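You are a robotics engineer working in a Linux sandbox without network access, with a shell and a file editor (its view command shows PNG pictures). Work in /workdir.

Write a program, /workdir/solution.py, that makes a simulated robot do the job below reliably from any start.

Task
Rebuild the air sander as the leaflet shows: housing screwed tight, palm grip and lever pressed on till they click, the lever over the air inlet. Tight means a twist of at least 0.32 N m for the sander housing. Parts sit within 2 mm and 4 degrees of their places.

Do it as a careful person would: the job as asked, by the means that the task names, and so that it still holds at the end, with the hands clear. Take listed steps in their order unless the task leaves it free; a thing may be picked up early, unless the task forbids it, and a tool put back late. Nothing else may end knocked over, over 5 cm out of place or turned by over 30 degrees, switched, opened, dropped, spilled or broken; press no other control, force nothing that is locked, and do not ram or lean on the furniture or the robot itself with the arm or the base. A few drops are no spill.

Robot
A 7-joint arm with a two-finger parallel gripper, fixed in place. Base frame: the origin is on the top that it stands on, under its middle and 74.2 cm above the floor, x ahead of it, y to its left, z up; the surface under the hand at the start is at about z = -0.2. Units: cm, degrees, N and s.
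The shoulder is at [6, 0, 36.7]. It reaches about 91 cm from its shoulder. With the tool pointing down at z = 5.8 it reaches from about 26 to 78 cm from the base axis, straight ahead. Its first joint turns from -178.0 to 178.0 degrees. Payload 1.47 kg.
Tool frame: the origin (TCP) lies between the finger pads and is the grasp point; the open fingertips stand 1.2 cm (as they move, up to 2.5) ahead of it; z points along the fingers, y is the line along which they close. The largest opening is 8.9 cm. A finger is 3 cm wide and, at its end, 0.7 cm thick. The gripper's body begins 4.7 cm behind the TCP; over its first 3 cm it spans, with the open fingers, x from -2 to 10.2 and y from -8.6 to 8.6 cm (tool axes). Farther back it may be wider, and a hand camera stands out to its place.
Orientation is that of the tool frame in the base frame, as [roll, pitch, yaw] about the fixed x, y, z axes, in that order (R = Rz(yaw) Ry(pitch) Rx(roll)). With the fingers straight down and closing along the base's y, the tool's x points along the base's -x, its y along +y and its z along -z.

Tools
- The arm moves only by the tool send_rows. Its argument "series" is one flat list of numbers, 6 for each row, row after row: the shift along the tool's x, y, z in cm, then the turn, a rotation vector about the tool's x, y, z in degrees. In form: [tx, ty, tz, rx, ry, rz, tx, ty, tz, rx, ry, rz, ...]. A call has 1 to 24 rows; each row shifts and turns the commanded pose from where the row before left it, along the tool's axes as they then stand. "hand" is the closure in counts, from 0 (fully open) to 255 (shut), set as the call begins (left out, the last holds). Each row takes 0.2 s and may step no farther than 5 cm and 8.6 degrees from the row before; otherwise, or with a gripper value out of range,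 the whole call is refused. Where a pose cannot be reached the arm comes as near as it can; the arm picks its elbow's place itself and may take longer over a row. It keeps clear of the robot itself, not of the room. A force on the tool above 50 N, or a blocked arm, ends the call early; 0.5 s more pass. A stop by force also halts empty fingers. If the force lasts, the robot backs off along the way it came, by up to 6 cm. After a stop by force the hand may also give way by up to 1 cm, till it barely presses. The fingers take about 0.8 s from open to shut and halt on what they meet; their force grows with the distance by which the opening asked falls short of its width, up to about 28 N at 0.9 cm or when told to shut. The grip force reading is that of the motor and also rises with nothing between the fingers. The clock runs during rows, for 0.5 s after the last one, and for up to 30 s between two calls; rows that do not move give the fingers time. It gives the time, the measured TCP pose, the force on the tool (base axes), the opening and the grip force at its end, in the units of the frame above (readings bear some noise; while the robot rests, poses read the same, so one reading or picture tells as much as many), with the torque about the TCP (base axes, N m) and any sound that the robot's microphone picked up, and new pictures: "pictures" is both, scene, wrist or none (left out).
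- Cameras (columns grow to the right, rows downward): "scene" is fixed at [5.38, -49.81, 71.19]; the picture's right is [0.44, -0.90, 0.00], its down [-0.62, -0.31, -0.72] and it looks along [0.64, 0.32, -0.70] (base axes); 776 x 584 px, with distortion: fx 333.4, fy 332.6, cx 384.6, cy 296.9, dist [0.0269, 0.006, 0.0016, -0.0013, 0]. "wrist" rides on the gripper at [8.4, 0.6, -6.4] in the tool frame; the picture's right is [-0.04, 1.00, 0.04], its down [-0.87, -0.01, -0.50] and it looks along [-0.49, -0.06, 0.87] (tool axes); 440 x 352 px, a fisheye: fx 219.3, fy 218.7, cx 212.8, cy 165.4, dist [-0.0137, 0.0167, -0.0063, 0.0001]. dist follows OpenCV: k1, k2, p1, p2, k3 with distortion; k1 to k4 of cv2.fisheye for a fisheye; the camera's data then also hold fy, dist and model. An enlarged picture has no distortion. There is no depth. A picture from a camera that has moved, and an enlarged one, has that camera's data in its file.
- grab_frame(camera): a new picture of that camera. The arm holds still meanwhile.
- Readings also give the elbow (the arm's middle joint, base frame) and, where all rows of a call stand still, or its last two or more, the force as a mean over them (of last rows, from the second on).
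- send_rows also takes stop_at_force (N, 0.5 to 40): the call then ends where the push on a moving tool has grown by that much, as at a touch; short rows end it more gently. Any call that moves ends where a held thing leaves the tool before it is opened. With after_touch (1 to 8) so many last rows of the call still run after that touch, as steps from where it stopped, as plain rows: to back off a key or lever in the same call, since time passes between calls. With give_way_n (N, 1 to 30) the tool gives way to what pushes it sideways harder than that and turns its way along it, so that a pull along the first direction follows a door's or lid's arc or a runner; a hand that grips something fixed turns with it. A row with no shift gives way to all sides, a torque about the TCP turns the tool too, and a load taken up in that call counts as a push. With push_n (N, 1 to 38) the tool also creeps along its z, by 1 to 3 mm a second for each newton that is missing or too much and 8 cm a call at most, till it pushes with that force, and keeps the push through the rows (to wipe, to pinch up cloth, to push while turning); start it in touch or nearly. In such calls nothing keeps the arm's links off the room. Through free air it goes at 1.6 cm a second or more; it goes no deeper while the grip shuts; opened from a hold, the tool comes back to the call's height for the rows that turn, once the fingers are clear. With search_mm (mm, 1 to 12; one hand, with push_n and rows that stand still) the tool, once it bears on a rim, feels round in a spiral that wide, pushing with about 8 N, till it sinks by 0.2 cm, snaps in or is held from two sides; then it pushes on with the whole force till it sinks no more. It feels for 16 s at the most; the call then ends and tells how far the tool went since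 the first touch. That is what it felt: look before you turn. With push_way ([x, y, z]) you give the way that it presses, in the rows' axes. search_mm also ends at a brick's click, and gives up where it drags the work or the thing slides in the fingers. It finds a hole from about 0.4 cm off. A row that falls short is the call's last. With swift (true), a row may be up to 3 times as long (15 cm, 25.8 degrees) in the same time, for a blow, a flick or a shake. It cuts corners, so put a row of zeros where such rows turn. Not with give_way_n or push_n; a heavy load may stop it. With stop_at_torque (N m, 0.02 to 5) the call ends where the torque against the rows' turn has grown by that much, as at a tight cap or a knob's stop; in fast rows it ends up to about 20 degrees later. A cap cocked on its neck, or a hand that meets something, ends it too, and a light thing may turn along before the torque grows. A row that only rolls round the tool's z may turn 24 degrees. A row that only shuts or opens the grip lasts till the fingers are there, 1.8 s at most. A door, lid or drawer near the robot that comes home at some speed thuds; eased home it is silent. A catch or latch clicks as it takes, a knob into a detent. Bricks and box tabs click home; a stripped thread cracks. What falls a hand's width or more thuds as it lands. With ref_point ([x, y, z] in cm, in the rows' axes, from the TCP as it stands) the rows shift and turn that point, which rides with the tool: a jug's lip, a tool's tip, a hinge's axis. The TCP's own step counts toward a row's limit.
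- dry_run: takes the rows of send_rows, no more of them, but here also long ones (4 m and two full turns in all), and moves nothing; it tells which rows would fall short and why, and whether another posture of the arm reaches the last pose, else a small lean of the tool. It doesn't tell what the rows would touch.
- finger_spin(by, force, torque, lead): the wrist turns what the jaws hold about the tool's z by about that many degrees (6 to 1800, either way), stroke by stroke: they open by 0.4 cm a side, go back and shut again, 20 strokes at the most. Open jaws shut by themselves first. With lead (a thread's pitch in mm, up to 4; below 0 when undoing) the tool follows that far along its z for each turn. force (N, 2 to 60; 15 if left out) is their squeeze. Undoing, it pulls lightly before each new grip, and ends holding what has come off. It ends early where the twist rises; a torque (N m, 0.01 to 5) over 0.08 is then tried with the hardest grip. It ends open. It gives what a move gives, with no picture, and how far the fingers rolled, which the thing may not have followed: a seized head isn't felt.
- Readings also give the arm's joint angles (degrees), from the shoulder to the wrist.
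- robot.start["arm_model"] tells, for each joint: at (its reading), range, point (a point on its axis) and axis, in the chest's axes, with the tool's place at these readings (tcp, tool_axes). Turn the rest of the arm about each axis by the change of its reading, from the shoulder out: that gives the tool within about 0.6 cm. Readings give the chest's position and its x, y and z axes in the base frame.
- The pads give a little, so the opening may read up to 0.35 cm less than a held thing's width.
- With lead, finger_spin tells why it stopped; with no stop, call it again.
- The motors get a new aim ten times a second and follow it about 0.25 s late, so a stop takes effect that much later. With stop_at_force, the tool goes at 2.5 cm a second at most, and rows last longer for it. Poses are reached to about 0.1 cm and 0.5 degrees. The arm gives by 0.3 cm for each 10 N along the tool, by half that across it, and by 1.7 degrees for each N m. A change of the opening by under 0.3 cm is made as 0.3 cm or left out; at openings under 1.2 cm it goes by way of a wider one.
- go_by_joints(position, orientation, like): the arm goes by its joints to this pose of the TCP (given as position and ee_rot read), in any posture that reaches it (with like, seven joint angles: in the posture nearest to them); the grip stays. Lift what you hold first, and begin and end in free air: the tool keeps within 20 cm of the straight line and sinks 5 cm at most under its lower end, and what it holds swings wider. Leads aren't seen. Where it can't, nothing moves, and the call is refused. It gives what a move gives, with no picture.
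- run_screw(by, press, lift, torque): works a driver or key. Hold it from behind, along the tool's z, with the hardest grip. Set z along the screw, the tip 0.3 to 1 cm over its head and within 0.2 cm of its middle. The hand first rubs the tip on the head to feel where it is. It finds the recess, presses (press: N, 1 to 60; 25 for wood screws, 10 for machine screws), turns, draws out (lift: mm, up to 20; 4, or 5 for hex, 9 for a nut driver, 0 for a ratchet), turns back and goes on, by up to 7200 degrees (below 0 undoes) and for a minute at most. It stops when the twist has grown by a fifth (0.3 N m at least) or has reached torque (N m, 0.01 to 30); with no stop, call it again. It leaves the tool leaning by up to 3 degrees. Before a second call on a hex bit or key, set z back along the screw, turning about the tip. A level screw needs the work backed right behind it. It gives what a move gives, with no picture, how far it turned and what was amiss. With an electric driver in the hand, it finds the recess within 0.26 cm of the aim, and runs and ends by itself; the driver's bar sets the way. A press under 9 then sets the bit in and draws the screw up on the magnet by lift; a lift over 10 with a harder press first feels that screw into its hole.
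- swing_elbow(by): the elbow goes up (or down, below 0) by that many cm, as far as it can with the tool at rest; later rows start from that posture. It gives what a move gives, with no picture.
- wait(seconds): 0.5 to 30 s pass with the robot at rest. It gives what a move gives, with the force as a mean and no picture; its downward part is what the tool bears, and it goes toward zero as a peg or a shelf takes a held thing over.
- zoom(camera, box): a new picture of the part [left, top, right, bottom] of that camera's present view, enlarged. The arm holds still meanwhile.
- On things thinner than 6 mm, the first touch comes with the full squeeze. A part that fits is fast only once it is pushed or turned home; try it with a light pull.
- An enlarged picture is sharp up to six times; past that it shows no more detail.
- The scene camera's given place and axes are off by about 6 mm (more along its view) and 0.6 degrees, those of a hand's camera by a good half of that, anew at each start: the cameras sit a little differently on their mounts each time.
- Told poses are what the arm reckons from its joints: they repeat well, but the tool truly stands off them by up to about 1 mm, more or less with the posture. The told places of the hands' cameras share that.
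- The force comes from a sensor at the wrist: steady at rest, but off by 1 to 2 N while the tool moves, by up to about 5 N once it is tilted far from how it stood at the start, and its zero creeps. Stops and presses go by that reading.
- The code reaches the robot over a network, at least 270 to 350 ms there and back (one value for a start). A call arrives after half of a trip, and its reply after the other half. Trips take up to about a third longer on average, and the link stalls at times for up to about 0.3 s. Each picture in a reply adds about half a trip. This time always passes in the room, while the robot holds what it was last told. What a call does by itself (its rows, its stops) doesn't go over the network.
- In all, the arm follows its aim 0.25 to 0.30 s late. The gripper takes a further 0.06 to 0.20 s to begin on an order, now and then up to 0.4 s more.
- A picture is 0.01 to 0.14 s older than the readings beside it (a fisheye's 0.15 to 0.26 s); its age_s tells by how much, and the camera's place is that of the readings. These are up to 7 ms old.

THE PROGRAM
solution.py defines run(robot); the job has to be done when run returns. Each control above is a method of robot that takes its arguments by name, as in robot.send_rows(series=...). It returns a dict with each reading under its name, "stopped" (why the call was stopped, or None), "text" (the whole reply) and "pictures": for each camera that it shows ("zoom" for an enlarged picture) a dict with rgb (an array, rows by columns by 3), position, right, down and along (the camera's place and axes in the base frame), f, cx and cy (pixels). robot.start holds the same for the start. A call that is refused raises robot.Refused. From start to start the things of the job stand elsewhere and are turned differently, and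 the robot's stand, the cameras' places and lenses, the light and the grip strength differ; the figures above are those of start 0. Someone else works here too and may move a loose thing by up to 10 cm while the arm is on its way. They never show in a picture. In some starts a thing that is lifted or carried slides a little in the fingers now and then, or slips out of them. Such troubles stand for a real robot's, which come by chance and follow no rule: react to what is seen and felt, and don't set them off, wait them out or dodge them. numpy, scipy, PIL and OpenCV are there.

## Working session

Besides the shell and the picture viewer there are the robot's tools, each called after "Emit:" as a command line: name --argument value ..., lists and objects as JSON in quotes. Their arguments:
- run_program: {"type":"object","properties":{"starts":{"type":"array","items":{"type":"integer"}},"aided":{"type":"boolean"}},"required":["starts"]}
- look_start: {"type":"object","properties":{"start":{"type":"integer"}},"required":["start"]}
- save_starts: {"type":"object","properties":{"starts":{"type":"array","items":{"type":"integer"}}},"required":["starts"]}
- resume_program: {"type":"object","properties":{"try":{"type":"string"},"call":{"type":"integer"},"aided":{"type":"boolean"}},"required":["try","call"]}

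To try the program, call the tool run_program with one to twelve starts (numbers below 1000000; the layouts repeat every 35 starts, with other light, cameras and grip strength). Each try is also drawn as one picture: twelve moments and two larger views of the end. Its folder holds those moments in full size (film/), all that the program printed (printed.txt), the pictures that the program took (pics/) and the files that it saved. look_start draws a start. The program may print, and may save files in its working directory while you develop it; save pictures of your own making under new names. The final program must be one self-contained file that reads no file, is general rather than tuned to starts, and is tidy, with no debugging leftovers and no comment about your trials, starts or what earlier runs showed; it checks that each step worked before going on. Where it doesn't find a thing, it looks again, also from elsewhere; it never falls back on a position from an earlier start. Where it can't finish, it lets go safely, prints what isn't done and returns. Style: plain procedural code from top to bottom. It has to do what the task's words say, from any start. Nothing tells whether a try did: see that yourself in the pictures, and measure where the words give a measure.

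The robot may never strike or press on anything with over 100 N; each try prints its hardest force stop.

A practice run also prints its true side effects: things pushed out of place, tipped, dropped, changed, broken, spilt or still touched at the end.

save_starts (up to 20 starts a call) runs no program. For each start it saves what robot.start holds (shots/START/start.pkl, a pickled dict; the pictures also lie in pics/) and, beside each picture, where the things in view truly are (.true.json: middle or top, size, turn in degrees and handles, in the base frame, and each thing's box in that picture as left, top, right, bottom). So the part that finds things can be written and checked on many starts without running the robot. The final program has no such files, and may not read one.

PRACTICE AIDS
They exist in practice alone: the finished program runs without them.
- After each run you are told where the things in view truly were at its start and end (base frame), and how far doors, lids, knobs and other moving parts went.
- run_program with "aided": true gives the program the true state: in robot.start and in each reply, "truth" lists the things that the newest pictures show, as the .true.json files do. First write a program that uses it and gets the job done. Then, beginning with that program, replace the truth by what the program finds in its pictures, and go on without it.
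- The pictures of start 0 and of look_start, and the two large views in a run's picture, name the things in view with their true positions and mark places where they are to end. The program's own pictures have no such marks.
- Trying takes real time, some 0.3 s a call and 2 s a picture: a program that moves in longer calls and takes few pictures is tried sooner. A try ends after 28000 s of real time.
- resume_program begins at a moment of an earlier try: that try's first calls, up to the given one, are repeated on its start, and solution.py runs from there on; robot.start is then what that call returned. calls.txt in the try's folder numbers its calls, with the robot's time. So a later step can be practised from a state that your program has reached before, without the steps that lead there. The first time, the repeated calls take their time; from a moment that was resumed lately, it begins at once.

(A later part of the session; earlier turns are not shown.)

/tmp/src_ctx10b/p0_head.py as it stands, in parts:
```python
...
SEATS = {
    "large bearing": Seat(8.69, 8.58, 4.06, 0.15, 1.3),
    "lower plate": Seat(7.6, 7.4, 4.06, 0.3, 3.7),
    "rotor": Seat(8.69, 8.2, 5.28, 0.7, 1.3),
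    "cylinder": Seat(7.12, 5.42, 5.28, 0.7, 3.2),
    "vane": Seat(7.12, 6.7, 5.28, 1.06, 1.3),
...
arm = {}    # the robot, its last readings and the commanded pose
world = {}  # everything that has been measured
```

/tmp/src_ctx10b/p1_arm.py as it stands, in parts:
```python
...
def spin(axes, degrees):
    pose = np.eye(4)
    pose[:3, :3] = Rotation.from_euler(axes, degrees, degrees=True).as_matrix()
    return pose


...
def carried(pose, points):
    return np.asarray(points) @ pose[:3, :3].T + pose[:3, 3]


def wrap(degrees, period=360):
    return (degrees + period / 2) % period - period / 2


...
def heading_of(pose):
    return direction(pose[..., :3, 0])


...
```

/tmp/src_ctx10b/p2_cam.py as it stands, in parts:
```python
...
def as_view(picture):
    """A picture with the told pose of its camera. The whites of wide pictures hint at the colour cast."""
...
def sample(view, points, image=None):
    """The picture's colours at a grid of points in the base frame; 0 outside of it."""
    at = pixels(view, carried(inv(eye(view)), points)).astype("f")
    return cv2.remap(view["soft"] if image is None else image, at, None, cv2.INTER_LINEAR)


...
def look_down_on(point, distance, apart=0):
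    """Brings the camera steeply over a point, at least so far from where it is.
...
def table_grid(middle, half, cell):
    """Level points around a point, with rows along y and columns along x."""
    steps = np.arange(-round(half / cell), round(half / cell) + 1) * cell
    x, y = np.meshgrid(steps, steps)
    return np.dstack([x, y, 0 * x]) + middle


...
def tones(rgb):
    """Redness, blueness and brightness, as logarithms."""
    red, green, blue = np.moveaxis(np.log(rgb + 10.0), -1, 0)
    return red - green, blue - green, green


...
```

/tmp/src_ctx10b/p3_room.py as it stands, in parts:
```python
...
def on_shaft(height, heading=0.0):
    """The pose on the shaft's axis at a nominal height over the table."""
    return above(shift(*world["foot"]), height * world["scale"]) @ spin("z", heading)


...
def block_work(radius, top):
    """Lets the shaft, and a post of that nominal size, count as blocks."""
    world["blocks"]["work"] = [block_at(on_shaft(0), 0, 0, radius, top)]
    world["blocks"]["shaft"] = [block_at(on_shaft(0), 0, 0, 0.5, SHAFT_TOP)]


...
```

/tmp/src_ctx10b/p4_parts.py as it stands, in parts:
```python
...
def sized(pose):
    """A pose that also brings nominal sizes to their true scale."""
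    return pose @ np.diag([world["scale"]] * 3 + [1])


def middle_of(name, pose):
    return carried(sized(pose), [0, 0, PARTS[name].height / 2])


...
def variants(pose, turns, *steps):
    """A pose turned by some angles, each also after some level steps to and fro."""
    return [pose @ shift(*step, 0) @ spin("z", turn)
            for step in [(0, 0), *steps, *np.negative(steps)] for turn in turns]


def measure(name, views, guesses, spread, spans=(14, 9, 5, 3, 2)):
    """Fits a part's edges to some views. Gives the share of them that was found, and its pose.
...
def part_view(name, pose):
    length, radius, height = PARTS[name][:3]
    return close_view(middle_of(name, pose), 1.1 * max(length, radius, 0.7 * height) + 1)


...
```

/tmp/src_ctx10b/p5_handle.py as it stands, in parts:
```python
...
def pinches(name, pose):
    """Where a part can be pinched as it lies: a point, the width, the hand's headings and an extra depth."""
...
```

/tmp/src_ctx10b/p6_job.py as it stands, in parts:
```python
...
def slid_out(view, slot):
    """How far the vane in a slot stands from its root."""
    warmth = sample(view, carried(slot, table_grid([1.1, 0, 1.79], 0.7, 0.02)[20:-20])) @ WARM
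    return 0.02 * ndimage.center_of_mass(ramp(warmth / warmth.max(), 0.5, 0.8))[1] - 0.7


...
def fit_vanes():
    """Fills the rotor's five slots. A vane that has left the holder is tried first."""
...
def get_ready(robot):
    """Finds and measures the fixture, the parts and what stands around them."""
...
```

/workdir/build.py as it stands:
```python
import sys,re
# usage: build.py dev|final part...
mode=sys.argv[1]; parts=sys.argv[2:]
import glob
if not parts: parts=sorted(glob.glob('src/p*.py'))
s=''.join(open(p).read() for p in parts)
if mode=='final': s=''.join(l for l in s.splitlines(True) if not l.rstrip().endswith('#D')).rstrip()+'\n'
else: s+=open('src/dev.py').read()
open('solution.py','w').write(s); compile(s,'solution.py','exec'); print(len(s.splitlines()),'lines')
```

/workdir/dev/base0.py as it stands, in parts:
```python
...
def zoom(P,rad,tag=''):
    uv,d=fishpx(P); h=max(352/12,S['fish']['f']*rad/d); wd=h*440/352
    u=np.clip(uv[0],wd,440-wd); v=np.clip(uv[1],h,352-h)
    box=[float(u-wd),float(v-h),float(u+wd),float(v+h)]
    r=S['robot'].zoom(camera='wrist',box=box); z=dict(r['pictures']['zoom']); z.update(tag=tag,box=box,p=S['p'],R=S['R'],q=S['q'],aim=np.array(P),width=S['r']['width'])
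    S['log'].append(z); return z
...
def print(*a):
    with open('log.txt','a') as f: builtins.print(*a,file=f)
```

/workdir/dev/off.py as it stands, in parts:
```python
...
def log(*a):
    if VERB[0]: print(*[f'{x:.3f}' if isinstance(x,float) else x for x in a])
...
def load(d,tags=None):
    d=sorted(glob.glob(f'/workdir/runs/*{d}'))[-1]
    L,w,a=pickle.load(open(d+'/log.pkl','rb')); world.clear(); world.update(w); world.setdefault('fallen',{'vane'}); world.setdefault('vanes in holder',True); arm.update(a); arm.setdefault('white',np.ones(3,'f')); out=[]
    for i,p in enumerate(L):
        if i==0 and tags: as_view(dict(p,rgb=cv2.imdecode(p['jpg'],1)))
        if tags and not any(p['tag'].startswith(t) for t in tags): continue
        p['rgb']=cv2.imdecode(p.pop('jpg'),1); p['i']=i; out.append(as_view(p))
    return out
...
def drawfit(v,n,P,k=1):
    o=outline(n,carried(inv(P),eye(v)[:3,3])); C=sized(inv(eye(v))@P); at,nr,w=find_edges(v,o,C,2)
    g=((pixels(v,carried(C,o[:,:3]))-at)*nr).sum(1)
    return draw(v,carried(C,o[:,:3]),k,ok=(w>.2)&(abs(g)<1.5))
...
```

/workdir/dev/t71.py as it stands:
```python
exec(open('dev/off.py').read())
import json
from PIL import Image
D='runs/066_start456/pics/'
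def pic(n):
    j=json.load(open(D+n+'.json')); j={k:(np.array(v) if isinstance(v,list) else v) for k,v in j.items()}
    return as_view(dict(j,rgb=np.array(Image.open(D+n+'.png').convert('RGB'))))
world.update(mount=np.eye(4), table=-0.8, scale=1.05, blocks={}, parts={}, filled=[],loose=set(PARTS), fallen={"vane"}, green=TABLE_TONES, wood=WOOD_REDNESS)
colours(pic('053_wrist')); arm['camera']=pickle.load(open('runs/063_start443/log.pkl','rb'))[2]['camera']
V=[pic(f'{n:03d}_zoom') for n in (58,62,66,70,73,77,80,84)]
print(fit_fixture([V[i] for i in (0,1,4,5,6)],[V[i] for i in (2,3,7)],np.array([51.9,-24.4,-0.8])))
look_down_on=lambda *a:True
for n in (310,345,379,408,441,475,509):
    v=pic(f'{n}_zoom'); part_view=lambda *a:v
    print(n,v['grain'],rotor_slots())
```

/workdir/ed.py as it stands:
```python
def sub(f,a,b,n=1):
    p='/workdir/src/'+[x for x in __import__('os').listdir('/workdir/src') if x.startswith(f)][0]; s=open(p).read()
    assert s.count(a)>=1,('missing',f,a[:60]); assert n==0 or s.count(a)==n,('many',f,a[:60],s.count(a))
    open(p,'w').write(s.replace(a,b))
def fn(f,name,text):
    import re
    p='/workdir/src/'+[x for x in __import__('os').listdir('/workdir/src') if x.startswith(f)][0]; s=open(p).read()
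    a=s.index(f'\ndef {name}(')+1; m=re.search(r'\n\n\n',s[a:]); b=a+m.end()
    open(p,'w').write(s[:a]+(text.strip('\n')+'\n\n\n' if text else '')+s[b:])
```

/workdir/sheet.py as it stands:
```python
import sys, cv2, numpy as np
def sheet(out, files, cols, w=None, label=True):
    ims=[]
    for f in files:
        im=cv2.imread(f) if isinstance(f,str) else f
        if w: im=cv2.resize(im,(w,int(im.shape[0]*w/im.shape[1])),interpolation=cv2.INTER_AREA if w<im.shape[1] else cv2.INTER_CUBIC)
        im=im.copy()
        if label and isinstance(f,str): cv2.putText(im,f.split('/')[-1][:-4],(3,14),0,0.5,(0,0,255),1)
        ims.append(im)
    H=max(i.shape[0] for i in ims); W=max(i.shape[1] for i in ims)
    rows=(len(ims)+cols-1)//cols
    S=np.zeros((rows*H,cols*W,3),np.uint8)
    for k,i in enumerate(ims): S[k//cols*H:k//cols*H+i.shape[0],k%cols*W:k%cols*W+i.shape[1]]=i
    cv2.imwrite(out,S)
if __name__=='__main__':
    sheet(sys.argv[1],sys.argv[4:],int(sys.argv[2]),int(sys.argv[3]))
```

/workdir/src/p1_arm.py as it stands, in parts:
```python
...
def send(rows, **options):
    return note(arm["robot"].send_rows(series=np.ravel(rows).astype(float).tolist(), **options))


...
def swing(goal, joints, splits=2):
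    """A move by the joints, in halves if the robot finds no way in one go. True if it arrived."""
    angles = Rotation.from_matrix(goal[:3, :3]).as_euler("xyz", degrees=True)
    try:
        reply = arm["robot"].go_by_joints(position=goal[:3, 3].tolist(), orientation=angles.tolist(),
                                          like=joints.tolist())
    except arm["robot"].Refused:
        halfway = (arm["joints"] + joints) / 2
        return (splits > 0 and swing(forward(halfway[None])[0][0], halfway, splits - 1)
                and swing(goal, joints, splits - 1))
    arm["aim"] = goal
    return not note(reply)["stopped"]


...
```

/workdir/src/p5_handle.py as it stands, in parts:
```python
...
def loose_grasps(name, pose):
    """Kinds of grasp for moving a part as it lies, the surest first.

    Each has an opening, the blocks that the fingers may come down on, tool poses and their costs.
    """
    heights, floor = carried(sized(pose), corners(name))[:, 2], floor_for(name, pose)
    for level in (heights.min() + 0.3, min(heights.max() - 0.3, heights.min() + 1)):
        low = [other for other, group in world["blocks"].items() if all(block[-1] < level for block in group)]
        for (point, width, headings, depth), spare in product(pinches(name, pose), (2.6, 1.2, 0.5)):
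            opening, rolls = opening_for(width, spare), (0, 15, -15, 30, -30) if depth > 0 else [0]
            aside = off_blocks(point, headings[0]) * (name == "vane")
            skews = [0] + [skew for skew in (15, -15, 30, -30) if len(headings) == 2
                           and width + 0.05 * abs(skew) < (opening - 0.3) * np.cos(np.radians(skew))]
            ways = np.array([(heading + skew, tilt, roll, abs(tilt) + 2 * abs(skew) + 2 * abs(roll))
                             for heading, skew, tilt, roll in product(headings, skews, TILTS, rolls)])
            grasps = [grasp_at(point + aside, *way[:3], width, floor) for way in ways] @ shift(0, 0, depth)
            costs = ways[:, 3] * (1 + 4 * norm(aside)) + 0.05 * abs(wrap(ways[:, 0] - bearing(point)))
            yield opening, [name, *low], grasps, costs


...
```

```bash
cd /workdir && cat > dev/t72.py <<'E'
exec(open('dev/t71.py').read().split('for n in (310')[0])
v=pic('509_zoom'); R=on_shaft(5.28)
for spans in ((7,4,3,2),(12,7,4,3,2),(9,7,5,4,3,2)):
  for sp in (0.05,0.1):
    out=[]
    for g in variants(R,range(0,24,6)):
        f,P=measure('rotor',[v],[g],(sp,sp,0.003,0.05,0.05,20),spans); out.append(f'{f:.2f} {heading_of(P):.1f} {10*(P-R)[:2,3]}')
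    print(spans,sp,out)
f,P=measure('rotor',[v],variants(R,range(0,72,6)),(.05,.05,0.003,0.05,0.05,20),(7,4,3,2))
cv2.imwrite('v/a.png',np.hstack([drawfit(v,'rotor',R@spin('z',12),1.5),drawfit(v,'rotor',P,1.5)]))
E
python3 dev/t72.py
```

```text
coarse [  0.431   0.104  -0.239   0.085   0.08   51.846 -24.358  -0.629   1.056] 1.359
fine [  0.417  -0.053  -0.11    0.272   0.545  51.892 -24.32   -0.887   1.07 ] 0.787
True
(7, 4, 3, 2) 0.05 ['0.26 2.5 [-0.401  0.01 ]', '0.43 10.7 [0.121 0.848]', '0.35 9.7 [-0.136  0.293]', '0.27 18.2 [-0.321 -0.18 ]']
(7, 4, 3, 2) 0.1 ['0.25 2.5 [-0.418 -0.051]', '0.49 11.0 [0.215 1.038]', '0.36 9.8 [-0.123  0.331]', '0.27 18.2 [-0.342 -0.194]']
(12, 7, 4, 3, 2) 0.05 ['0.25 2.5 [-0.406  0.036]', '0.90 11.6 [0.37  1.354]', '0.90 11.5 [0.37  1.354]', '0.90 11.5 [0.37  1.355]']
(12, 7, 4, 3, 2) 0.1 ['0.26 2.5 [-0.425  0.035]', '0.90 11.5 [0.372 1.364]', '0.90 11.5 [0.372 1.364]', '0.89 11.5 [0.372 1.364]']
(9, 7, 5, 4, 3, 2) 0.05 ['0.26 2.7 [-0.385 -0.07 ]', '0.90 11.5 [0.37  1.354]', '0.90 11.5 [0.37  1.354]', '0.27 18.3 [-0.321 -0.154]']
(9, 7, 5, 4, 3, 2) 0.1 ['0.25 2.7 [-0.404 -0.072]', '0.89 11.5 [0.373 1.364]', '0.90 11.5 [0.372 1.364]', '0.26 18.3 [-0.347 -0.165]']
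```

View /workdir/v/a.png

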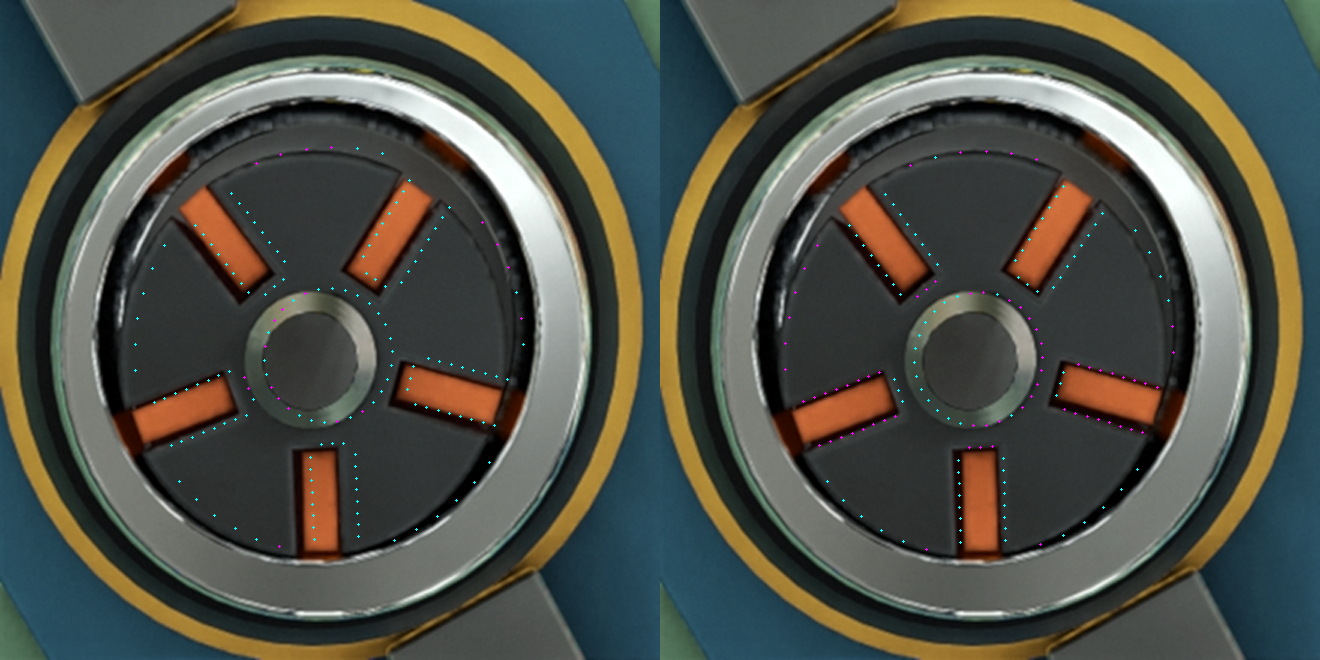

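```bash
cd /workdir && python3 - <<'E'
from ed import *
fn('p6','rotor_slots','''
def rotor_slots():
    """The directions of the rotor's empty slots, and how far at most a vane has slid outward.

    None if the rotor cannot be made out. A vane that lies across a slot does not fill it.
    """
    home, spread = on_shaft(SEATS["rotor"].home), (0.1, 0.1, 0.003, 0.05, 0.05, 20)
    for apart in (0, 3, 6, 3):
        look_down_on(middle_of("rotor", home), 18, apart)
        view = part_view("rotor", home)
        found, rotor = measure("rotor", [view], variants(home, range(0, 72, 6)), spread, (12, 7, 4, 3, 2))
        if found > 0.55:
            break
    else:
        return None, 0
    turns = np.arange(0, 360, 72)
    slots = sized(np.array(variants(rotor, turns)))
    middle, *beside = tones(np.mean([[sample(view, carried(slot, table_grid([*point, 1.79], 0.1, 0.05)))
                                      for slot in slots]
                                     for point in ((1.25, 0), (1.12, -0.38), (1.12, 0.38))], (2, 3)))[0]
    filled = (middle > 0.25) & (np.max(beside, 0) < 0.25)
    world["filled"] = [carried(slot, [1.1, 0, 0]) for slot in slots[filled]]
    slid = max((slid_out(view, slot) for slot in slots[filled]), default=0)
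    log("slots", found, heading_of(rotor), 10 * (rotor - on_shaft(5.28))[:3, 3], middle, np.max(beside), slid)  #D
    return heading_of(rotor) + turns[~filled], slid
''')
E
cat > dev/t73.py <<'E'
exec(open('dev/off.py').read())
R=[]
for d in sorted(glob.glob('runs/05[89]_*')+glob.glob('runs/06[13]_*')+glob.glob('runs/04[0-9]_*')):
    try: L,w,a=pickle.load(open(d+'/log.pkl','rb'))
    except Exception: continue
    world.update(w); arm.update(a)
    for p in [v for v in L if any(f[1]=='rotor_slots' for f in v.get('fits',[]))]:
        v=as_view(dict(p,rgb=cv2.imdecode(p['jpg'],1))); f0,P0=p['fits'][0][3:5]; H=on_shaft(5.28)
        f,P=measure('rotor',[v],variants(H,range(0,72,6)),(.1,.1,0.003,0.05,0.05,20),(12,7,4,3,2))
        R.append((f0,f,abs(wrap(heading_of(P)-heading_of(P0),72)),10*norm((P-P0)[:2,3]),10*norm((P-H)[:2,3])))
        if R[-1][2]>.7 or f<.66: print(d,p['call'],np.round(R[-1],2))
R=np.array(R); print(len(R)); print(np.percentile(R,[0,1,50,99,100],axis=0))
E
timeout 560 python3 dev/t73.py
```

```text
937
[[0.677 0.665 0.    0.    0.018]
 [0.748 0.742 0.    0.001 0.031]
 [0.858 0.858 0.003 0.004 0.318]
 [0.961 0.961 0.041 0.017 0.831]
 [0.987 0.987 0.088 0.024 1.099]]
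```

```bash
cd /workdir && python3 dev/t71.py | tail -2; python3 build.py final && awk 'length>110' solution.py; cp solution.py /tmp/final4.py; rm -rf /tmp/src_ctx10c; cp -r src /tmp/src_ctx10c
```

```text
slots 0.897 11.542 [0.372 1.364 0.001] [0.603 0.608 0.616 0.604 0.587] -0.056120157 0.048
509 0.71911967 (array([], dtype=float64), np.float64(0.04775423679286728))
1829 lines
```

Emit:
run_program --starts '[467,468,469,470,471,472,473,474,475,476,477,491]'

```text
start 467: the program ran to its end; ended at 1483 s after 859 calls; force stops 0; side effects: none; picture: runs/067_start467/film.png
truly, at the start (base frame, cm): large bearing middle [55.5, 48.0, -0.5], turned -79.0 degrees; lower end plate middle [53.8, 20.4, -0.2], turned -96.0 degrees; slotted rotor middle [25.4, 3.7, 0.0], turned -127.0 degrees; motor cylinder middle [43.7, 41.3, 0.0], turned 119.0 degrees; rotor vane middle [20.9, 13.1, 0.4], turned -19.0 degrees; rotor vane middle [21.5, 15.9, 0.4], turned 168.0 degrees; rotor vane middle [22.1, 18.8, 0.4], turned 171.0 degrees; rotor vane middle [22.8, 21.6, 0.4], turned 161.0 degrees; rotor vane middle [23.4, 24.4, 0.4], turned 171.0 degrees; upper end plate middle [58.6, 30.7, -0.3], turned -67.0 degrees; small bearing middle [48.8, 45.0, -0.5], turned 108.0 degrees; sander housing middle [47.8, 11.6, 1.2], turned -80.0 degrees; palm grip middle [79.7, 30.8, -0.3], turned -155.0 degrees; throttle lever middle [65.3, 42.3, -0.4], turned 29.0 degrees; leaflet middle [25.3, 47.0, 11.5], turned 42.0 degrees; vane holder middle [22.1, 18.8, -0.4], turned 78.0 degrees
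truly, at the end (base frame, cm): sander housing middle [46.8, 28.8, 6.5], turned 57.0 degrees; palm grip middle [45.9, 27.4, 9.1], turned -135.0 degrees; throttle lever middle [46.7, 28.7, 10.3], turned 57.0 degrees; leaflet middle [25.3, 47.0, 11.5], turned 42.0 degrees; vane holder middle [22.7, 17.4, -0.4], turned 78.0 degrees
The sander is rebuilt.

start 468: the program ran to its end; ended at 1541 s after 870 calls; force stops 0; side effects: none; picture: runs/067_start468/film.png
truly, at the start (base frame, cm): large bearing middle [30.2, 37.6, 0.0], turned -53.0 degrees; lower end plate middle [42.3, 28.2, 0.3], turned -138.0 degrees; slotted rotor middle [56.4, 64.0, 0.5], turned 146.0 degrees; motor cylinder middle [47.8, 44.2, 0.5], turned 64.0 degrees; upper end plate middle [53.5, 52.0, 0.2], turned 116.0 degrees; small bearing middle [23.0, 49.4, 0.0], turned 57.0 degrees; sander housing middle [31.0, 65.2, 1.6], turned -161.0 degrees; palm grip middle [41.9, 17.2, 0.2], turned 59.0 degrees; throttle lever middle [36.4, 37.9, 0.1], turned -107.0 degrees
truly, at the end (base frame, cm): sander housing middle [34.6, 47.1, 6.7], turned -91.0 degrees; palm grip middle [34.6, 48.8, 9.3], turned 92.0 degrees; throttle lever middle [34.6, 47.3, 10.4], turned -91.0 degrees; vane holder middle [11.9, 45.0, 0.1], turned 74.0 degrees; leaflet middle [7.3, 69.2, 13.8], turned 52.0 degrees
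The sander is rebuilt.

start 469: the program ran to its end; ended at 3088 s after 1662 calls; force stops 0; side effects: none; picture: runs/067_start469/film.png
truly, at the start (base frame, cm): large bearing middle [52.1, 46.9, 0.2], turned 91.0 degrees; lower end plate middle [13.2, 42.5, 0.6], turned -179.0 degrees; slotted rotor middle [28.2, 56.9, 0.7], turned -141.0 degrees; motor cylinder middle [44.7, 54.6, 0.7], turned -79.0 degrees; rotor vane middle [13.9, 23.0, 1.1], turned -23.0 degrees; rotor vane middle [15.0, 25.5, 1.1], turned -23.0 degrees; rotor vane middle [16.1, 28.1, 1.1], turned -25.0 degrees; rotor vane middle [17.2, 30.7, 1.1], turned -30.0 degrees; rotor vane middle [18.3, 33.3, 1.1], turned 161.0 degrees; upper end plate middle [52.1, 67.6, 0.4], turned -164.0 degrees; small bearing middle [25.6, 15.8, 0.2], turned -45.0 degrees; sander housing middle [41.2, 23.9, 1.8], turned -142.0 degrees; palm grip middle [20.1, 11.1, 0.4], turned 56.0 degrees; throttle lever middle [50.0, 38.5, 0.3], turned 107.0 degrees
truly, at the end (base frame, cm): sander housing middle [34.5, 44.6, 7.0], turned 41.0 degrees; palm grip middle [33.3, 43.5, 9.6], turned 73.0 degrees; throttle lever middle [34.4, 44.5, 10.7], turned 41.0 degrees; vane holder middle [18.9, 29.3, 0.3], turned 67.0 degrees
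The sander is rebuilt.

start 470: the program ran to its end; ended at 1396 s after 791 calls; force stops 0; side effects: none; picture: runs/067_start470/film.png
truly, at the start (base frame, cm): large bearing middle [38.5, 24.7, 0.4], turned -99.0 degrees; lower end plate middle [49.0, 15.1, 0.7], turned -54.0 degrees; slotted rotor middle [75.1, 21.8, 0.9], turned 137.0 degrees; motor cylinder middle [48.8, 45.8, 0.9], turned -28.0 degrees; upper end plate middle [63.1, 32.9, 0.6], turned -102.0 degrees; small bearing middle [42.2, 19.8, 0.4], turned 138.0 degrees; sander housing middle [40.8, 52.8, 2.0], turned 129.0 degrees; palm grip middle [30.2, 40.8, 0.6], turned -179.0 degrees; throttle lever middle [58.6, 58.6, 0.4], turned 53.0 degrees; vane holder middle [30.6, 14.8, 0.5], turned 81.0 degrees
truly, at the end (base frame, cm): sander housing middle [45.1, 34.4, 7.2], turned 133.0 degrees; palm grip middle [46.2, 33.2, 9.8], turned 168.0 degrees; throttle lever middle [45.2, 34.3, 10.9], turned 133.0 degrees; vane holder middle [30.6, 14.8, 0.5], turned 81.0 degrees
The sander is rebuilt.

start 471: the program ran to its end; ended at 1470 s after 814 calls; force stops 0; side effects: none; picture: runs/067_start471/film.png
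truly, at the start (base frame, cm): large bearing middle [27.8, 35.4, -0.4], turned -55.0 degrees; lower end plate middle [38.9, 9.3, -0.1], turned -174.0 degrees; slotted rotor middle [31.6, 8.2, 0.1], turned -141.0 degrees; motor cylinder middle [17.2, 36.6, 0.1], turned -47.0 degrees; rotor vane middle [21.5, 11.6, 0.4], turned -52.0 degrees; rotor vane middle [23.8, 13.4, 0.4], turned -49.0 degrees; rotor vane middle [26.1, 15.2, 0.4], turned -52.0 degrees; rotor vane middle [28.4, 17.0, 0.4], turned -52.0 degrees; upper end plate middle [49.4, 21.0, -0.3], turned 161.0 degrees; small bearing middle [34.8, 51.4, -0.4], turned 148.0 degrees; sander housing middle [40.3, 25.7, 1.3], turned 82.0 degrees; palm grip middle [43.5, 52.9, -0.3], turned 120.0 degrees; throttle lever middle [50.3, 38.4, -0.4], turned 74.0 degrees; vane holder middle [26.1, 15.2, -0.4], turned 38.0 degrees
truly, at the end (base frame, cm): sander housing middle [38.9, 33.6, 6.6], turned -6.0 degrees; palm grip middle [37.2, 33.8, 9.3], turned 118.0 degrees; throttle lever middle [38.8, 33.6, 10.5], turned -6.0 degrees; vane holder middle [26.2, 15.3, -0.3], turned 38.0 degrees; leaflet middle [11.9, 56.3, 11.7], turned 45.0 degrees
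The sander is rebuilt.

start 472: the program ran to its end; ended at 1387 s after 817 calls; force stops 0; side effects: none; picture: runs/067_start472/film.png
truly, at the start (base frame, cm): large bearing middle [34.0, 21.0, 0.4], turned 173.0 degrees; lower end plate middle [58.1, 52.4, 0.7], turned 49.0 degrees; slotted rotor middle [36.6, 44.1, 0.9], turned 150.0 degrees; motor cylinder middle [39.0, 24.2, 0.9], turned -96.0 degrees; upper end plate middle [55.1, 21.2, 0.5], turned 163.0 degrees; small bearing middle [52.0, 39.8, 0.4], turned 44.0 degrees; sander housing middle [20.3, 11.0, 2.0], turned -127.0 degrees; palm grip middle [42.6, 49.8, 0.5], turned -146.0 degrees; throttle lever middle [50.2, 8.8, 0.4], turned -86.0 degrees; vane holder middle [64.3, 41.1, 0.4], turned -119.0 degrees; leaflet middle [66.5, 5.6, 13.1], turned -126.0 degrees
truly, at the end (base frame, cm): sander housing middle [47.4, 31.1, 7.3], turned 154.0 degrees; palm grip middle [48.9, 30.4, 9.9], turned -154.0 degrees; throttle lever middle [47.5, 31.1, 11.1], turned 154.0 degrees; leaflet middle [66.5, 5.6, 13.1], turned -126.0 degrees; vane holder middle [64.2, 41.1, 0.4], turned -119.0 degrees
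The sander is rebuilt.

start 473: the program ran to its end; ended at 2559 s after 1453 calls; force stops 0; side effects: none; picture: runs/067_start473/film.png
truly, at the start (base frame, cm): large bearing middle [54.4, 16.7, -0.3], turned 142.0 degrees; lower end plate middle [30.4, 40.8, 0.1], turned 43.0 degrees; slotted rotor middle [51.5, 27.2, 0.3], turned 135.0 degrees; motor cylinder middle [26.6, 53.2, 0.3], turned 53.0 degrees; rotor vane middle [17.4, 23.1, 0.7], turned 7.0 degrees; rotor vane middle [17.0, 26.2, 0.7], turned 7.0 degrees; rotor vane middle [16.7, 29.2, 0.7], turned 7.0 degrees; rotor vane middle [16.3, 32.2, 0.7], turned 7.0 degrees; rotor vane middle [16.0, 35.3, 0.7], turned 3.0 degrees; upper end plate middle [34.4, 10.1, -0.1], turned 109.0 degrees; small bearing middle [52.0, 39.4, -0.3], turned 97.0 degrees; sander housing middle [49.8, 61.6, 1.5], turned 42.0 degrees; palm grip middle [40.1, 48.5, -0.1], turned 18.0 degrees; throttle lever middle [59.9, 51.2, -0.2], turned 54.0 degrees
truly, at the end (base frame, cm): sander housing middle [40.4, 39.5, 7.1], turned 146.0 degrees; palm grip middle [41.9, 38.5, 10.0], turned -46.0 degrees; throttle lever middle [40.6, 39.4, 11.2], turned 146.0 degrees; vane holder middle [18.0, 29.8, -0.2], turned 98.0 degrees
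The sander is rebuilt.

start 474: the program ran to its end; ended at 1448 s after 818 calls; force stops 0; side effects: none; picture: runs/067_start474/film.png
truly, at the start (base frame, cm): large bearing middle [56.4, 28.5, 0.1], turned -16.0 degrees; lower end plate middle [51.1, 21.1, 0.5], turned 84.0 degrees; slotted rotor middle [16.3, 29.8, 0.6], turned -62.0 degrees; motor cylinder middle [33.7, 33.2, 0.7], turned -93.0 degrees; rotor vane middle [21.3, 11.0, 1.0], turned -78.0 degrees; rotor vane middle [24.2, 11.6, 1.0], turned -78.0 degrees; rotor vane middle [27.2, 12.2, 1.0], turned -78.0 degrees; upper end plate middle [24.2, 22.8, 0.3], turned 134.0 degrees; small bearing middle [27.5, 38.8, 0.1], turned 86.0 degrees; sander housing middle [51.8, 45.1, 1.9], turned 63.0 degrees; palm grip middle [72.6, 45.7, 0.3], turned -57.0 degrees; throttle lever middle [61.9, 49.6, 0.2], turned 37.0 degrees; vane holder middle [27.2, 12.2, 0.2], turned 12.0 degrees
truly, at the end (base frame, cm): sander housing middle [44.5, 29.3, 7.4], turned -68.0 degrees; palm grip middle [43.9, 31.0, 10.2], turned -46.0 degrees; throttle lever middle [44.4, 29.5, 11.4], turned -69.0 degrees; vane holder middle [27.2, 12.3, 0.2], turned 11.0 degrees
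The sander is rebuilt.

start 475: the program ran to its end; ended at 1525 s after 871 calls; force stops 0; side effects: none; picture: runs/067_start475/film.png
truly, at the start (base frame, cm): large bearing middle [55.8, 39.5, -0.3], turned -160.0 degrees; lower end plate middle [52.5, 24.4, 0.0], turned -115.0 degrees; slotted rotor middle [26.3, 10.9, 0.2], turned -160.0 degrees; motor cylinder middle [63.4, 37.3, 0.2], turned 46.0 degrees; rotor vane middle [17.8, 20.5, 0.6], turned -36.0 degrees; rotor vane middle [19.5, 22.9, 0.6], turned -36.0 degrees; upper end plate middle [57.1, 12.2, -0.1], turned -121.0 degrees; small bearing middle [65.5, 51.6, -0.3], turned -90.0 degrees; sander housing middle [41.7, 46.2, 1.4], turned -90.0 degrees; palm grip middle [39.7, 16.0, -0.1], turned -64.0 degrees; throttle lever middle [58.2, 51.2, -0.2], turned 7.0 degrees; vane holder middle [21.2, 25.2, -0.2], turned 54.0 degrees; leaflet middle [12.0, 43.2, 13.4], turned 45.0 degrees
truly, at the end (base frame, cm): sander housing middle [40.2, 29.6, 6.7], turned -117.0 degrees; palm grip middle [41.0, 31.1, 9.4], turned -53.0 degrees; throttle lever middle [40.3, 29.7, 10.6], turned -117.0 degrees; vane holder middle [22.5, 25.7, -0.2], turned 54.0 degrees; leaflet middle [12.0, 43.2, 13.4], turned 45.0 degrees
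The sander is rebuilt.

start 476: the program ran to its end; ended at 1468 s after 823 calls; force stops 1, the hardest at 50 N; side effects: none; picture: runs/067_start476/film.png
truly, at the start (base frame, cm): large bearing middle [46.9, 48.2, 0.1], turned -6.0 degrees; lower end plate middle [25.9, 26.8, 0.5], turned 9.0 degrees; slotted rotor middle [67.8, 44.1, 0.7], turned 27.0 degrees; motor cylinder middle [58.3, 41.1, 0.7], turned -129.0 degrees; upper end plate middle [43.1, 2.0, 0.3], turned 13.0 degrees; small bearing middle [34.0, 31.3, 0.1], turned -61.0 degrees; sander housing middle [59.3, 9.2, 1.9], turned -72.0 degrees; palm grip middle [34.8, 10.7, 0.3], turned 152.0 degrees; throttle lever middle [23.0, 8.6, 0.2], turned -135.0 degrees; leaflet middle [69.9, -8.6, 12.8], turned -136.0 degrees
truly, at the end (base frame, cm): sander housing middle [47.8, 21.5, 7.5], turned 36.0 degrees; palm grip middle [46.4, 20.4, 10.3], turned 158.0 degrees; throttle lever middle [47.7, 21.4, 11.5], turned 36.0 degrees
The sander is rebuilt.

start 477: the program ran to its end; ended at 1419 s after 798 calls; force stops 0; side effects: none; picture: runs/067_start477/film.png
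truly, at the start (base frame, cm): large bearing middle [29.5, 47.8, 0.3], turned -74.0 degrees; lower end plate middle [56.7, 46.0, 0.6], turned 36.0 degrees; slotted rotor middle [9.0, 24.5, 0.8], turned 116.0 degrees; motor cylinder middle [29.2, 21.9, 0.8], turned 126.0 degrees; rotor vane middle [19.6, 29.4, 1.1], turned -30.0 degrees; rotor vane middle [21.0, 31.9, 1.1], turned -34.0 degrees; rotor vane middle [22.4, 34.4, 1.1], turned 147.0 degrees; rotor vane middle [23.9, 36.9, 1.1], turned -28.0 degrees; rotor vane middle [25.3, 39.4, 1.1], turned -30.0 degrees; upper end plate middle [52.4, 32.8, 0.5], turned -13.0 degrees; small bearing middle [31.9, 26.1, 0.3], turned 166.0 degrees; sander housing middle [43.0, 69.2, 1.9], turned -92.0 degrees; palm grip middle [42.8, 52.6, 0.5], turned -166.0 degrees; throttle lever middle [51.6, 57.2, 0.3], turned 1.0 degrees; vane holder middle [22.5, 34.4, 0.4], turned 60.0 degrees
truly, at the end (base frame, cm): sander housing middle [34.4, 43.5, 7.2], turned -116.0 degrees; palm grip middle [35.2, 45.0, 9.9], turned -162.0 degrees; throttle lever middle [34.5, 43.6, 11.1], turned -116.0 degrees; vane holder middle [22.4, 34.3, 0.4], turned 60.0 degrees; leaflet middle [10.4, 64.7, 13.9], turned 48.0 degrees
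The sander is rebuilt.

start 491: the program ran to its end; ended at 1300 s after 769 calls; force stops 0; side effects: none; picture: runs/067_start491/film.png
truly, at the start (base frame, cm): large bearing middle [36.2, -9.6, -0.4], turned -148.0 degrees; lower end plate middle [67.7, -24.7, 0.0], turned -16.0 degrees; slotted rotor middle [29.7, -13.2, 0.1], turned -84.0 degrees; motor cylinder middle [26.5, -38.0, 0.2], turned -26.0 degrees; rotor vane middle [71.2, -41.8, 0.5], turned -123.0 degrees; rotor vane middle [68.6, -40.3, 0.5], turned 57.0 degrees; upper end plate middle [64.1, -13.9, -0.2], turned -134.0 degrees; small bearing middle [44.0, -11.7, -0.4], turned 107.0 degrees; sander housing middle [50.7, -39.9, 1.3], turned -42.0 degrees; palm grip middle [75.4, -12.6, -0.2], turned -112.0 degrees; throttle lever middle [30.0, -21.8, -0.3], turned -180.0 degrees
truly, at the end (base frame, cm): sander housing middle [50.6, -23.2, 6.8], turned 142.0 degrees; palm grip middle [51.9, -24.3, 9.6], turned -134.0 degrees; throttle lever middle [50.7, -23.3, 10.8], turned 142.0 degrees
The sander is rebuilt.
```

```bash
cd /workdir && cat > dev/t74.py <<'E'
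# last rotor picture of each try of a final-build run
import sys,glob,json,cv2,numpy as np
ims=[]
for d in sorted(glob.glob(f'runs/{sys.argv[1]}_*')):
    J=[(f,json.load(open(f))) for f in sorted(glob.glob(d+'/pics/*_zoom.json'),key=lambda f:int(f.split('/')[-1].split('_')[0]))]
    C=[(f,j) for f,j in J if 22<j['position'][2]<26 and 1150<j['f']<1500]
    P=np.array([j['position'] for f,j in C]); n=(np.linalg.norm(P[:,None]-P,axis=2)<.4); k=n.sum(1).argmax()
    R=[f for (f,j),y in zip(C,n[k]) if y]; N=[int(f.split('/')[-1].split('_')[0]) for f in R]
    print(d[-3:],N,'last',J[-1][0].split('/')[-1][:4])
    ims.append(cv2.putText(cv2.resize(cv2.imread(R[-1][:-4]+'png'),(230,230)),d[-3:],(4,18),0,.6,(0,255,255),2))
while len(ims)%6: ims.append(0*ims[0])
cv2.imwrite('v/a.png',np.vstack([np.hstack(ims[k:k+6]) for k in range(0,len(ims),6)]))
E
python3 dev/t74.py 067
```

```text
467 [325, 372, 408, 440, 470, 505, 540] last 922_
468 [324, 357, 391, 425, 460, 483, 517] last 908_
469 [294, 328, 362, 396, 424, 447, 479, 514, 539, 564, 589, 614, 639, 664, 688, 713, 738, 763, 787, 812, 837, 861, 886, 910, 937, 962, 986, 1011, 1035, 1060, 1084, 1120, 1155, 1194, 1293, 1328, 1367] last 1740
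470 [334, 367, 400, 434, 469, 503] last 835_
471 [342, 375, 410, 444, 470, 504, 540] last 877_
472 [311, 346, 380, 414, 443, 478, 513] last 877_
473 [349, 382, 405, 433, 460, 488, 522, 623, 649, 676, 703, 736, 856, 882, 909, 935, 964, 994, 1028, 1069, 1091, 1126] last 1527
474 [298, 331, 366, 400, 428, 462, 498] last 881_
475 [319, 353, 388, 422, 459, 486, 522] last 936_
476 [317, 351, 385, 420, 455, 485, 520] last 885_
477 [337, 370, 404, 439, 473, 509] last 838_
491 [296, 332, 365, 395, 428, 463, 497] last 829_
```

View /workdir/v/a.png

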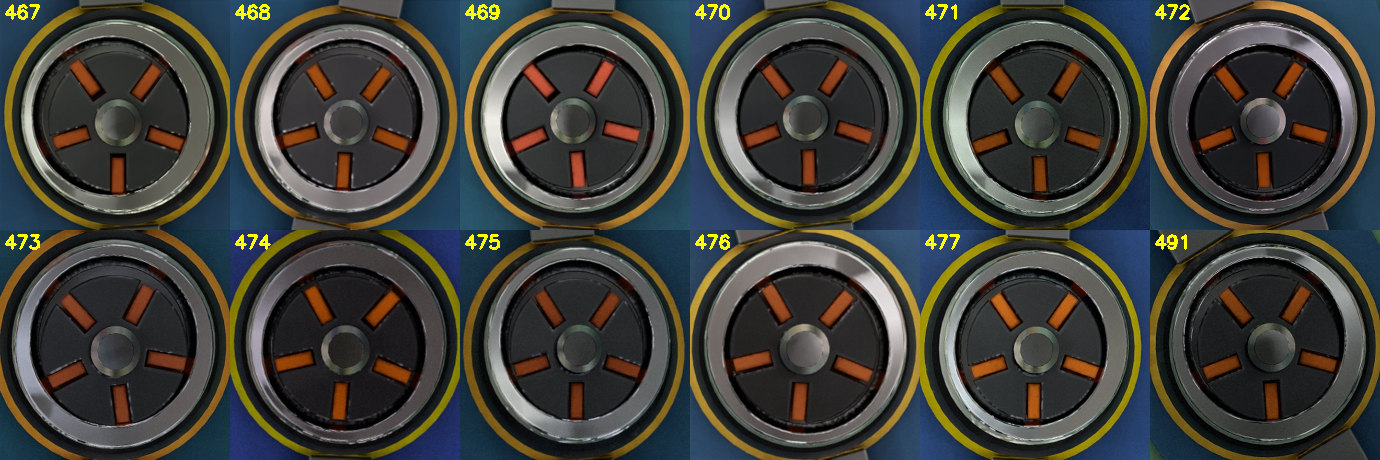

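```bash
cd /workdir && python3 - <<'E'
import cv2,numpy as np,glob
def pics(d,a,b):
    F=sorted(glob.glob(f'runs/{d}/pics/*zoom.png'),key=lambda f:int(f.split('/')[-1].split('_')[0]))
    return [f for f in F if a<=int(f.split('/')[-1].split('_')[0])<b]
S=pics('067_start469',547,564)+pics('067_start469',1092,1120)[-2:]+pics('067_start473',657,676)+pics('067_start473',890,909)[-3:]
ims=[cv2.putText(cv2.resize(cv2.imread(f),(230,230)),f[14:17]+' '+f.split('/')[-1][:4],(4,18),0,.6,(0,255,255),2) for f in S]
while len(ims)%6: ims.append(0*ims[0])
cv2.imwrite('v/a.png',np.vstack([np.hstack(ims[k:k+6]) for k in range(0,len(ims),6)]))
E
for r in 469:490,560 473:570,680; do sed -n ${r#*:}p runs/067_start${r%:*}/calls.txt | awk '{print $1,$4}' | sed 's/go_by_joints/g/; s/send_rows/s/; s/wait/w/; s/zoom/Z/' | awk '{printf "%s", $2; if($1%20==0) printf "(%d)",$1}'; echo; done
```

```text
gwZgwZgwZsg(500)ssssssgwZgwZZgwZgwZg(520)wZsgssssssgwZgwZZgwZ(540)gwZgwZsgssssssgwZgwZ(560)
ZgwZgwZgwZs(580)ggssssssggwZgwZZgwZg(600)wZgwZsggssssssggwZgw(620)ZZgwZgwZgwZsggssssss(640)ggwZgwZZgwZsgwZsssss(660)sgsssssssssssgwZgwZZ(680)
```

View /workdir/v/a.png

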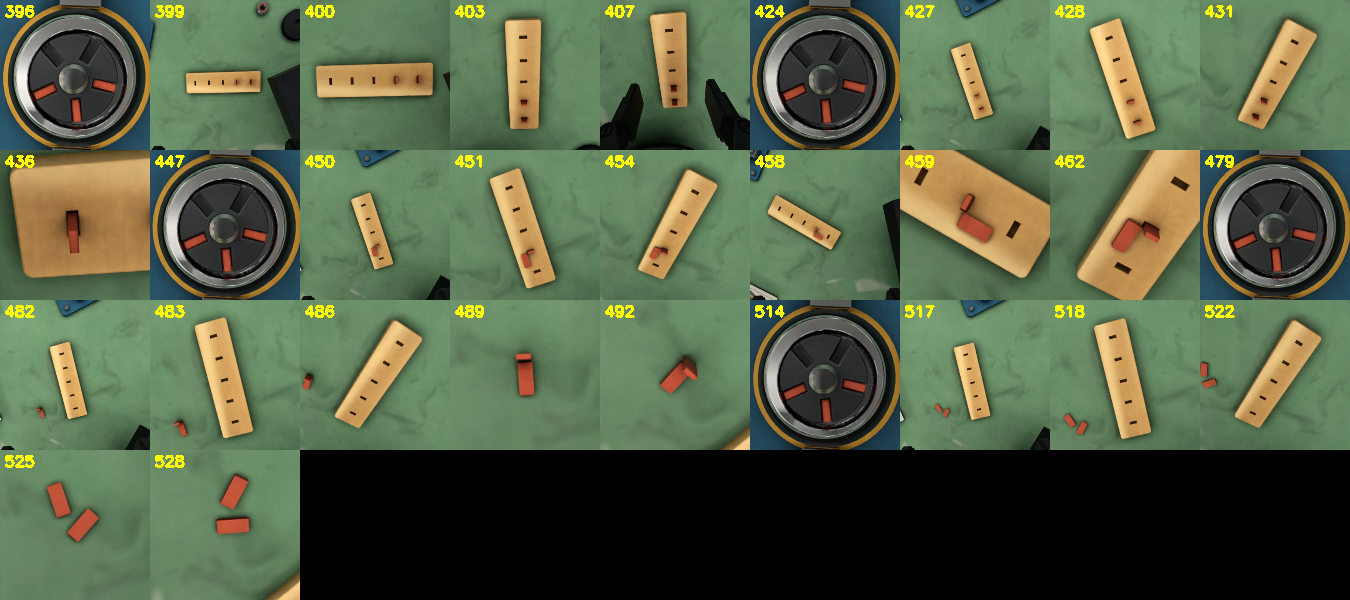

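```bash
cd /workdir && python3 - <<'E'
from ed import *
sub('p5','''    """Kinds of grasp for moving a part as it lies, the surest first.
''','''    """Kinds of grasp for moving a part as it lies: the surest first, and another after every third miss.
''')
sub('p5','''    for level in (heights.min() + 0.3,''','''    kinds = pinches(name, pose)
    first = arm["misses"] // 3 % max(1, len(kinds))
    for level in (heights.min() + 0.3,''')
sub('p5','''spare in product(pinches(name, pose), (2.6, 1.2, 0.5)):''','''spare in product(kinds[first:] + kinds[:first], (2.6, 1.2, 0.5)):''')
E
cat > src/x_resv.py <<'E'
# ---- practice only: goes on with the vanes on a half-built motor
def _run0(robot):
    arm['tag']='finding'
    if not get_ready(robot): print('no fixture'); return
    for n in ("large bearing","lower plate","rotor","cylinder"): world["loose"].discard(n); world["blocks"].pop(n,None)
    block_work(2.4,7.14); arm['tag']='vanes'; log('===== vanes')
    print(fit_vanes())
run=_run0
E
python3 build.py dev src/p*.py src/x_resv.py; awk 'length>110' src/p5*.py | grep -v "#D"
for r in 469:370,492; do sed -n ${r#*:}p runs/067_start${r%:*}/calls.txt | awk '{print $1,$4}' | sed 's/go_by_joints/g/; s/send_rows/s/; s/wait/w/; s/zoom/Z/' | awk '{printf "%s", $2; if($1%20==0) printf "(%d)",$1}'; echo; done
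python3 - <<'E'
import cv2,numpy as np,glob
def pics(d,a,b):
    F=sorted(glob.glob(f'/workdir/runs/{d}/pics/*zoom.png'),key=lambda f:int(f.split('/')[-1].split('_')[0]))
    return [f for f in F if a<=int(f.split('/')[-1].split('_')[0])<b]
S=pics('067_start469',396,530)
ims=[cv2.putText(cv2.resize(cv2.imread(f),(150,150)),f.split('/')[-1][:3],(4,16),0,.5,(0,255,255),2) for f in S]
while len(ims)%9: ims.append(0*ims[0])
cv2.imwrite('/workdir/v/a.png',np.vstack([np.hstack(ims[k:k+9]) for k in range(0,len(ims),9)]))
E
```

```text
1931 lines
sssgwZgwZZg(380)wZsgwZsssssgwsgwZgwZ(400)ZgwZgwZZgwZsgsssssgs(420)ssssgwZgwZZgwZgwZgwZ(440)sggsssssggggsssssggw(460)ZgwZZgwZgwZgwZsgssss(480)ssgwZgwZZgwZ
```

View /workdir/v/a.png

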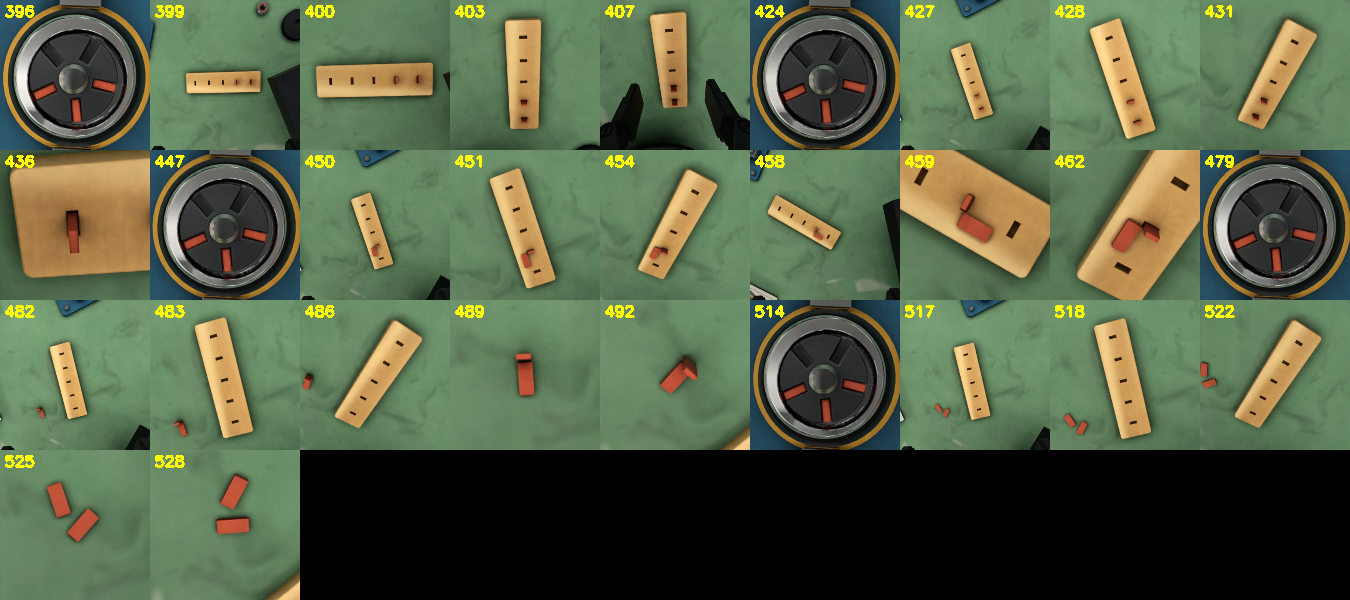

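Emit:
resume_program --try "067_start469" --call 484 --aided true

```text
start 469: the program crashed; ended at 845 s after 0 calls; force stops 0; side effects: none; picture: runs/068_start469/film.png
truly, at the start (base frame, cm): large bearing middle [52.1, 46.9, 0.2], turned 91.0 degrees; lower end plate middle [13.2, 42.5, 0.6], turned -179.0 degrees; slotted rotor middle [28.2, 56.9, 0.7], turned -141.0 degrees; motor cylinder middle [44.7, 54.6, 0.7], turned -79.0 degrees; rotor vane middle [13.9, 23.0, 1.1], turned -23.0 degrees; rotor vane middle [15.0, 25.5, 1.1], turned -23.0 degrees; rotor vane middle [16.1, 28.1, 1.1], turned -25.0 degrees; rotor vane middle [17.2, 30.7, 1.1], turned -30.0 degrees; rotor vane middle [18.3, 33.3, 1.1], turned 161.0 degrees; upper end plate middle [52.1, 67.6, 0.4], turned -164.0 degrees; small bearing middle [25.6, 15.8, 0.2], turned -45.0 degrees; sander housing middle [41.2, 23.9, 1.8], turned -142.0 degrees; palm grip middle [20.1, 11.1, 0.4], turned 56.0 degrees; throttle lever middle [50.0, 38.5, 0.3], turned 107.0 degrees
truly, at the end (base frame, cm): lower end plate middle [33.3, 43.6, 4.7], turned 154.0 degrees; slotted rotor middle [33.3, 43.5, 6.0], turned -121.0 degrees; motor cylinder middle [33.3, 43.5, 6.1], turned -78.0 degrees; rotor vane middle [6.9, 39.3, -0.1], turned -31.0 degrees; rotor vane middle [6.7, 37.4, -0.1], turned -91.0 degrees; upper end plate middle [52.1, 67.6, 0.4], turned -164.0 degrees; small bearing middle [25.6, 15.8, 0.2], turned -45.0 degrees; sander housing middle [41.2, 23.9, 1.8], turned -142.0 degrees; palm grip middle [20.1, 11.1, 0.4], turned 56.0 degrees; throttle lever middle [50.0, 38.5, 0.3], turned 107.0 degrees; vane holder middle [15.0, 35.1, 0.3], turned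 40.0 degrees; leaflet middle [9.0, 67.9, 13.7], turned 47.0 degrees
Traceback (most recent call last):
  File "solution.py", line 1928, in run
    try: _run(_Spy(robot))
         ~~~~^^^^^^^^^^^^^
  File "solution.py", line 1878, in _run0
    if not get_ready(robot): print('no fixture'); return
           ~~~~~~~~~^^^^^^^
  File "solution.py", line 1814, in get_ready
    arm["lens"] = as_view(start["pictures"]["wrist"])
                          ~~~~~~~~~~~~~~~~~^^^^^^^^^
KeyError: 'wrist'
```

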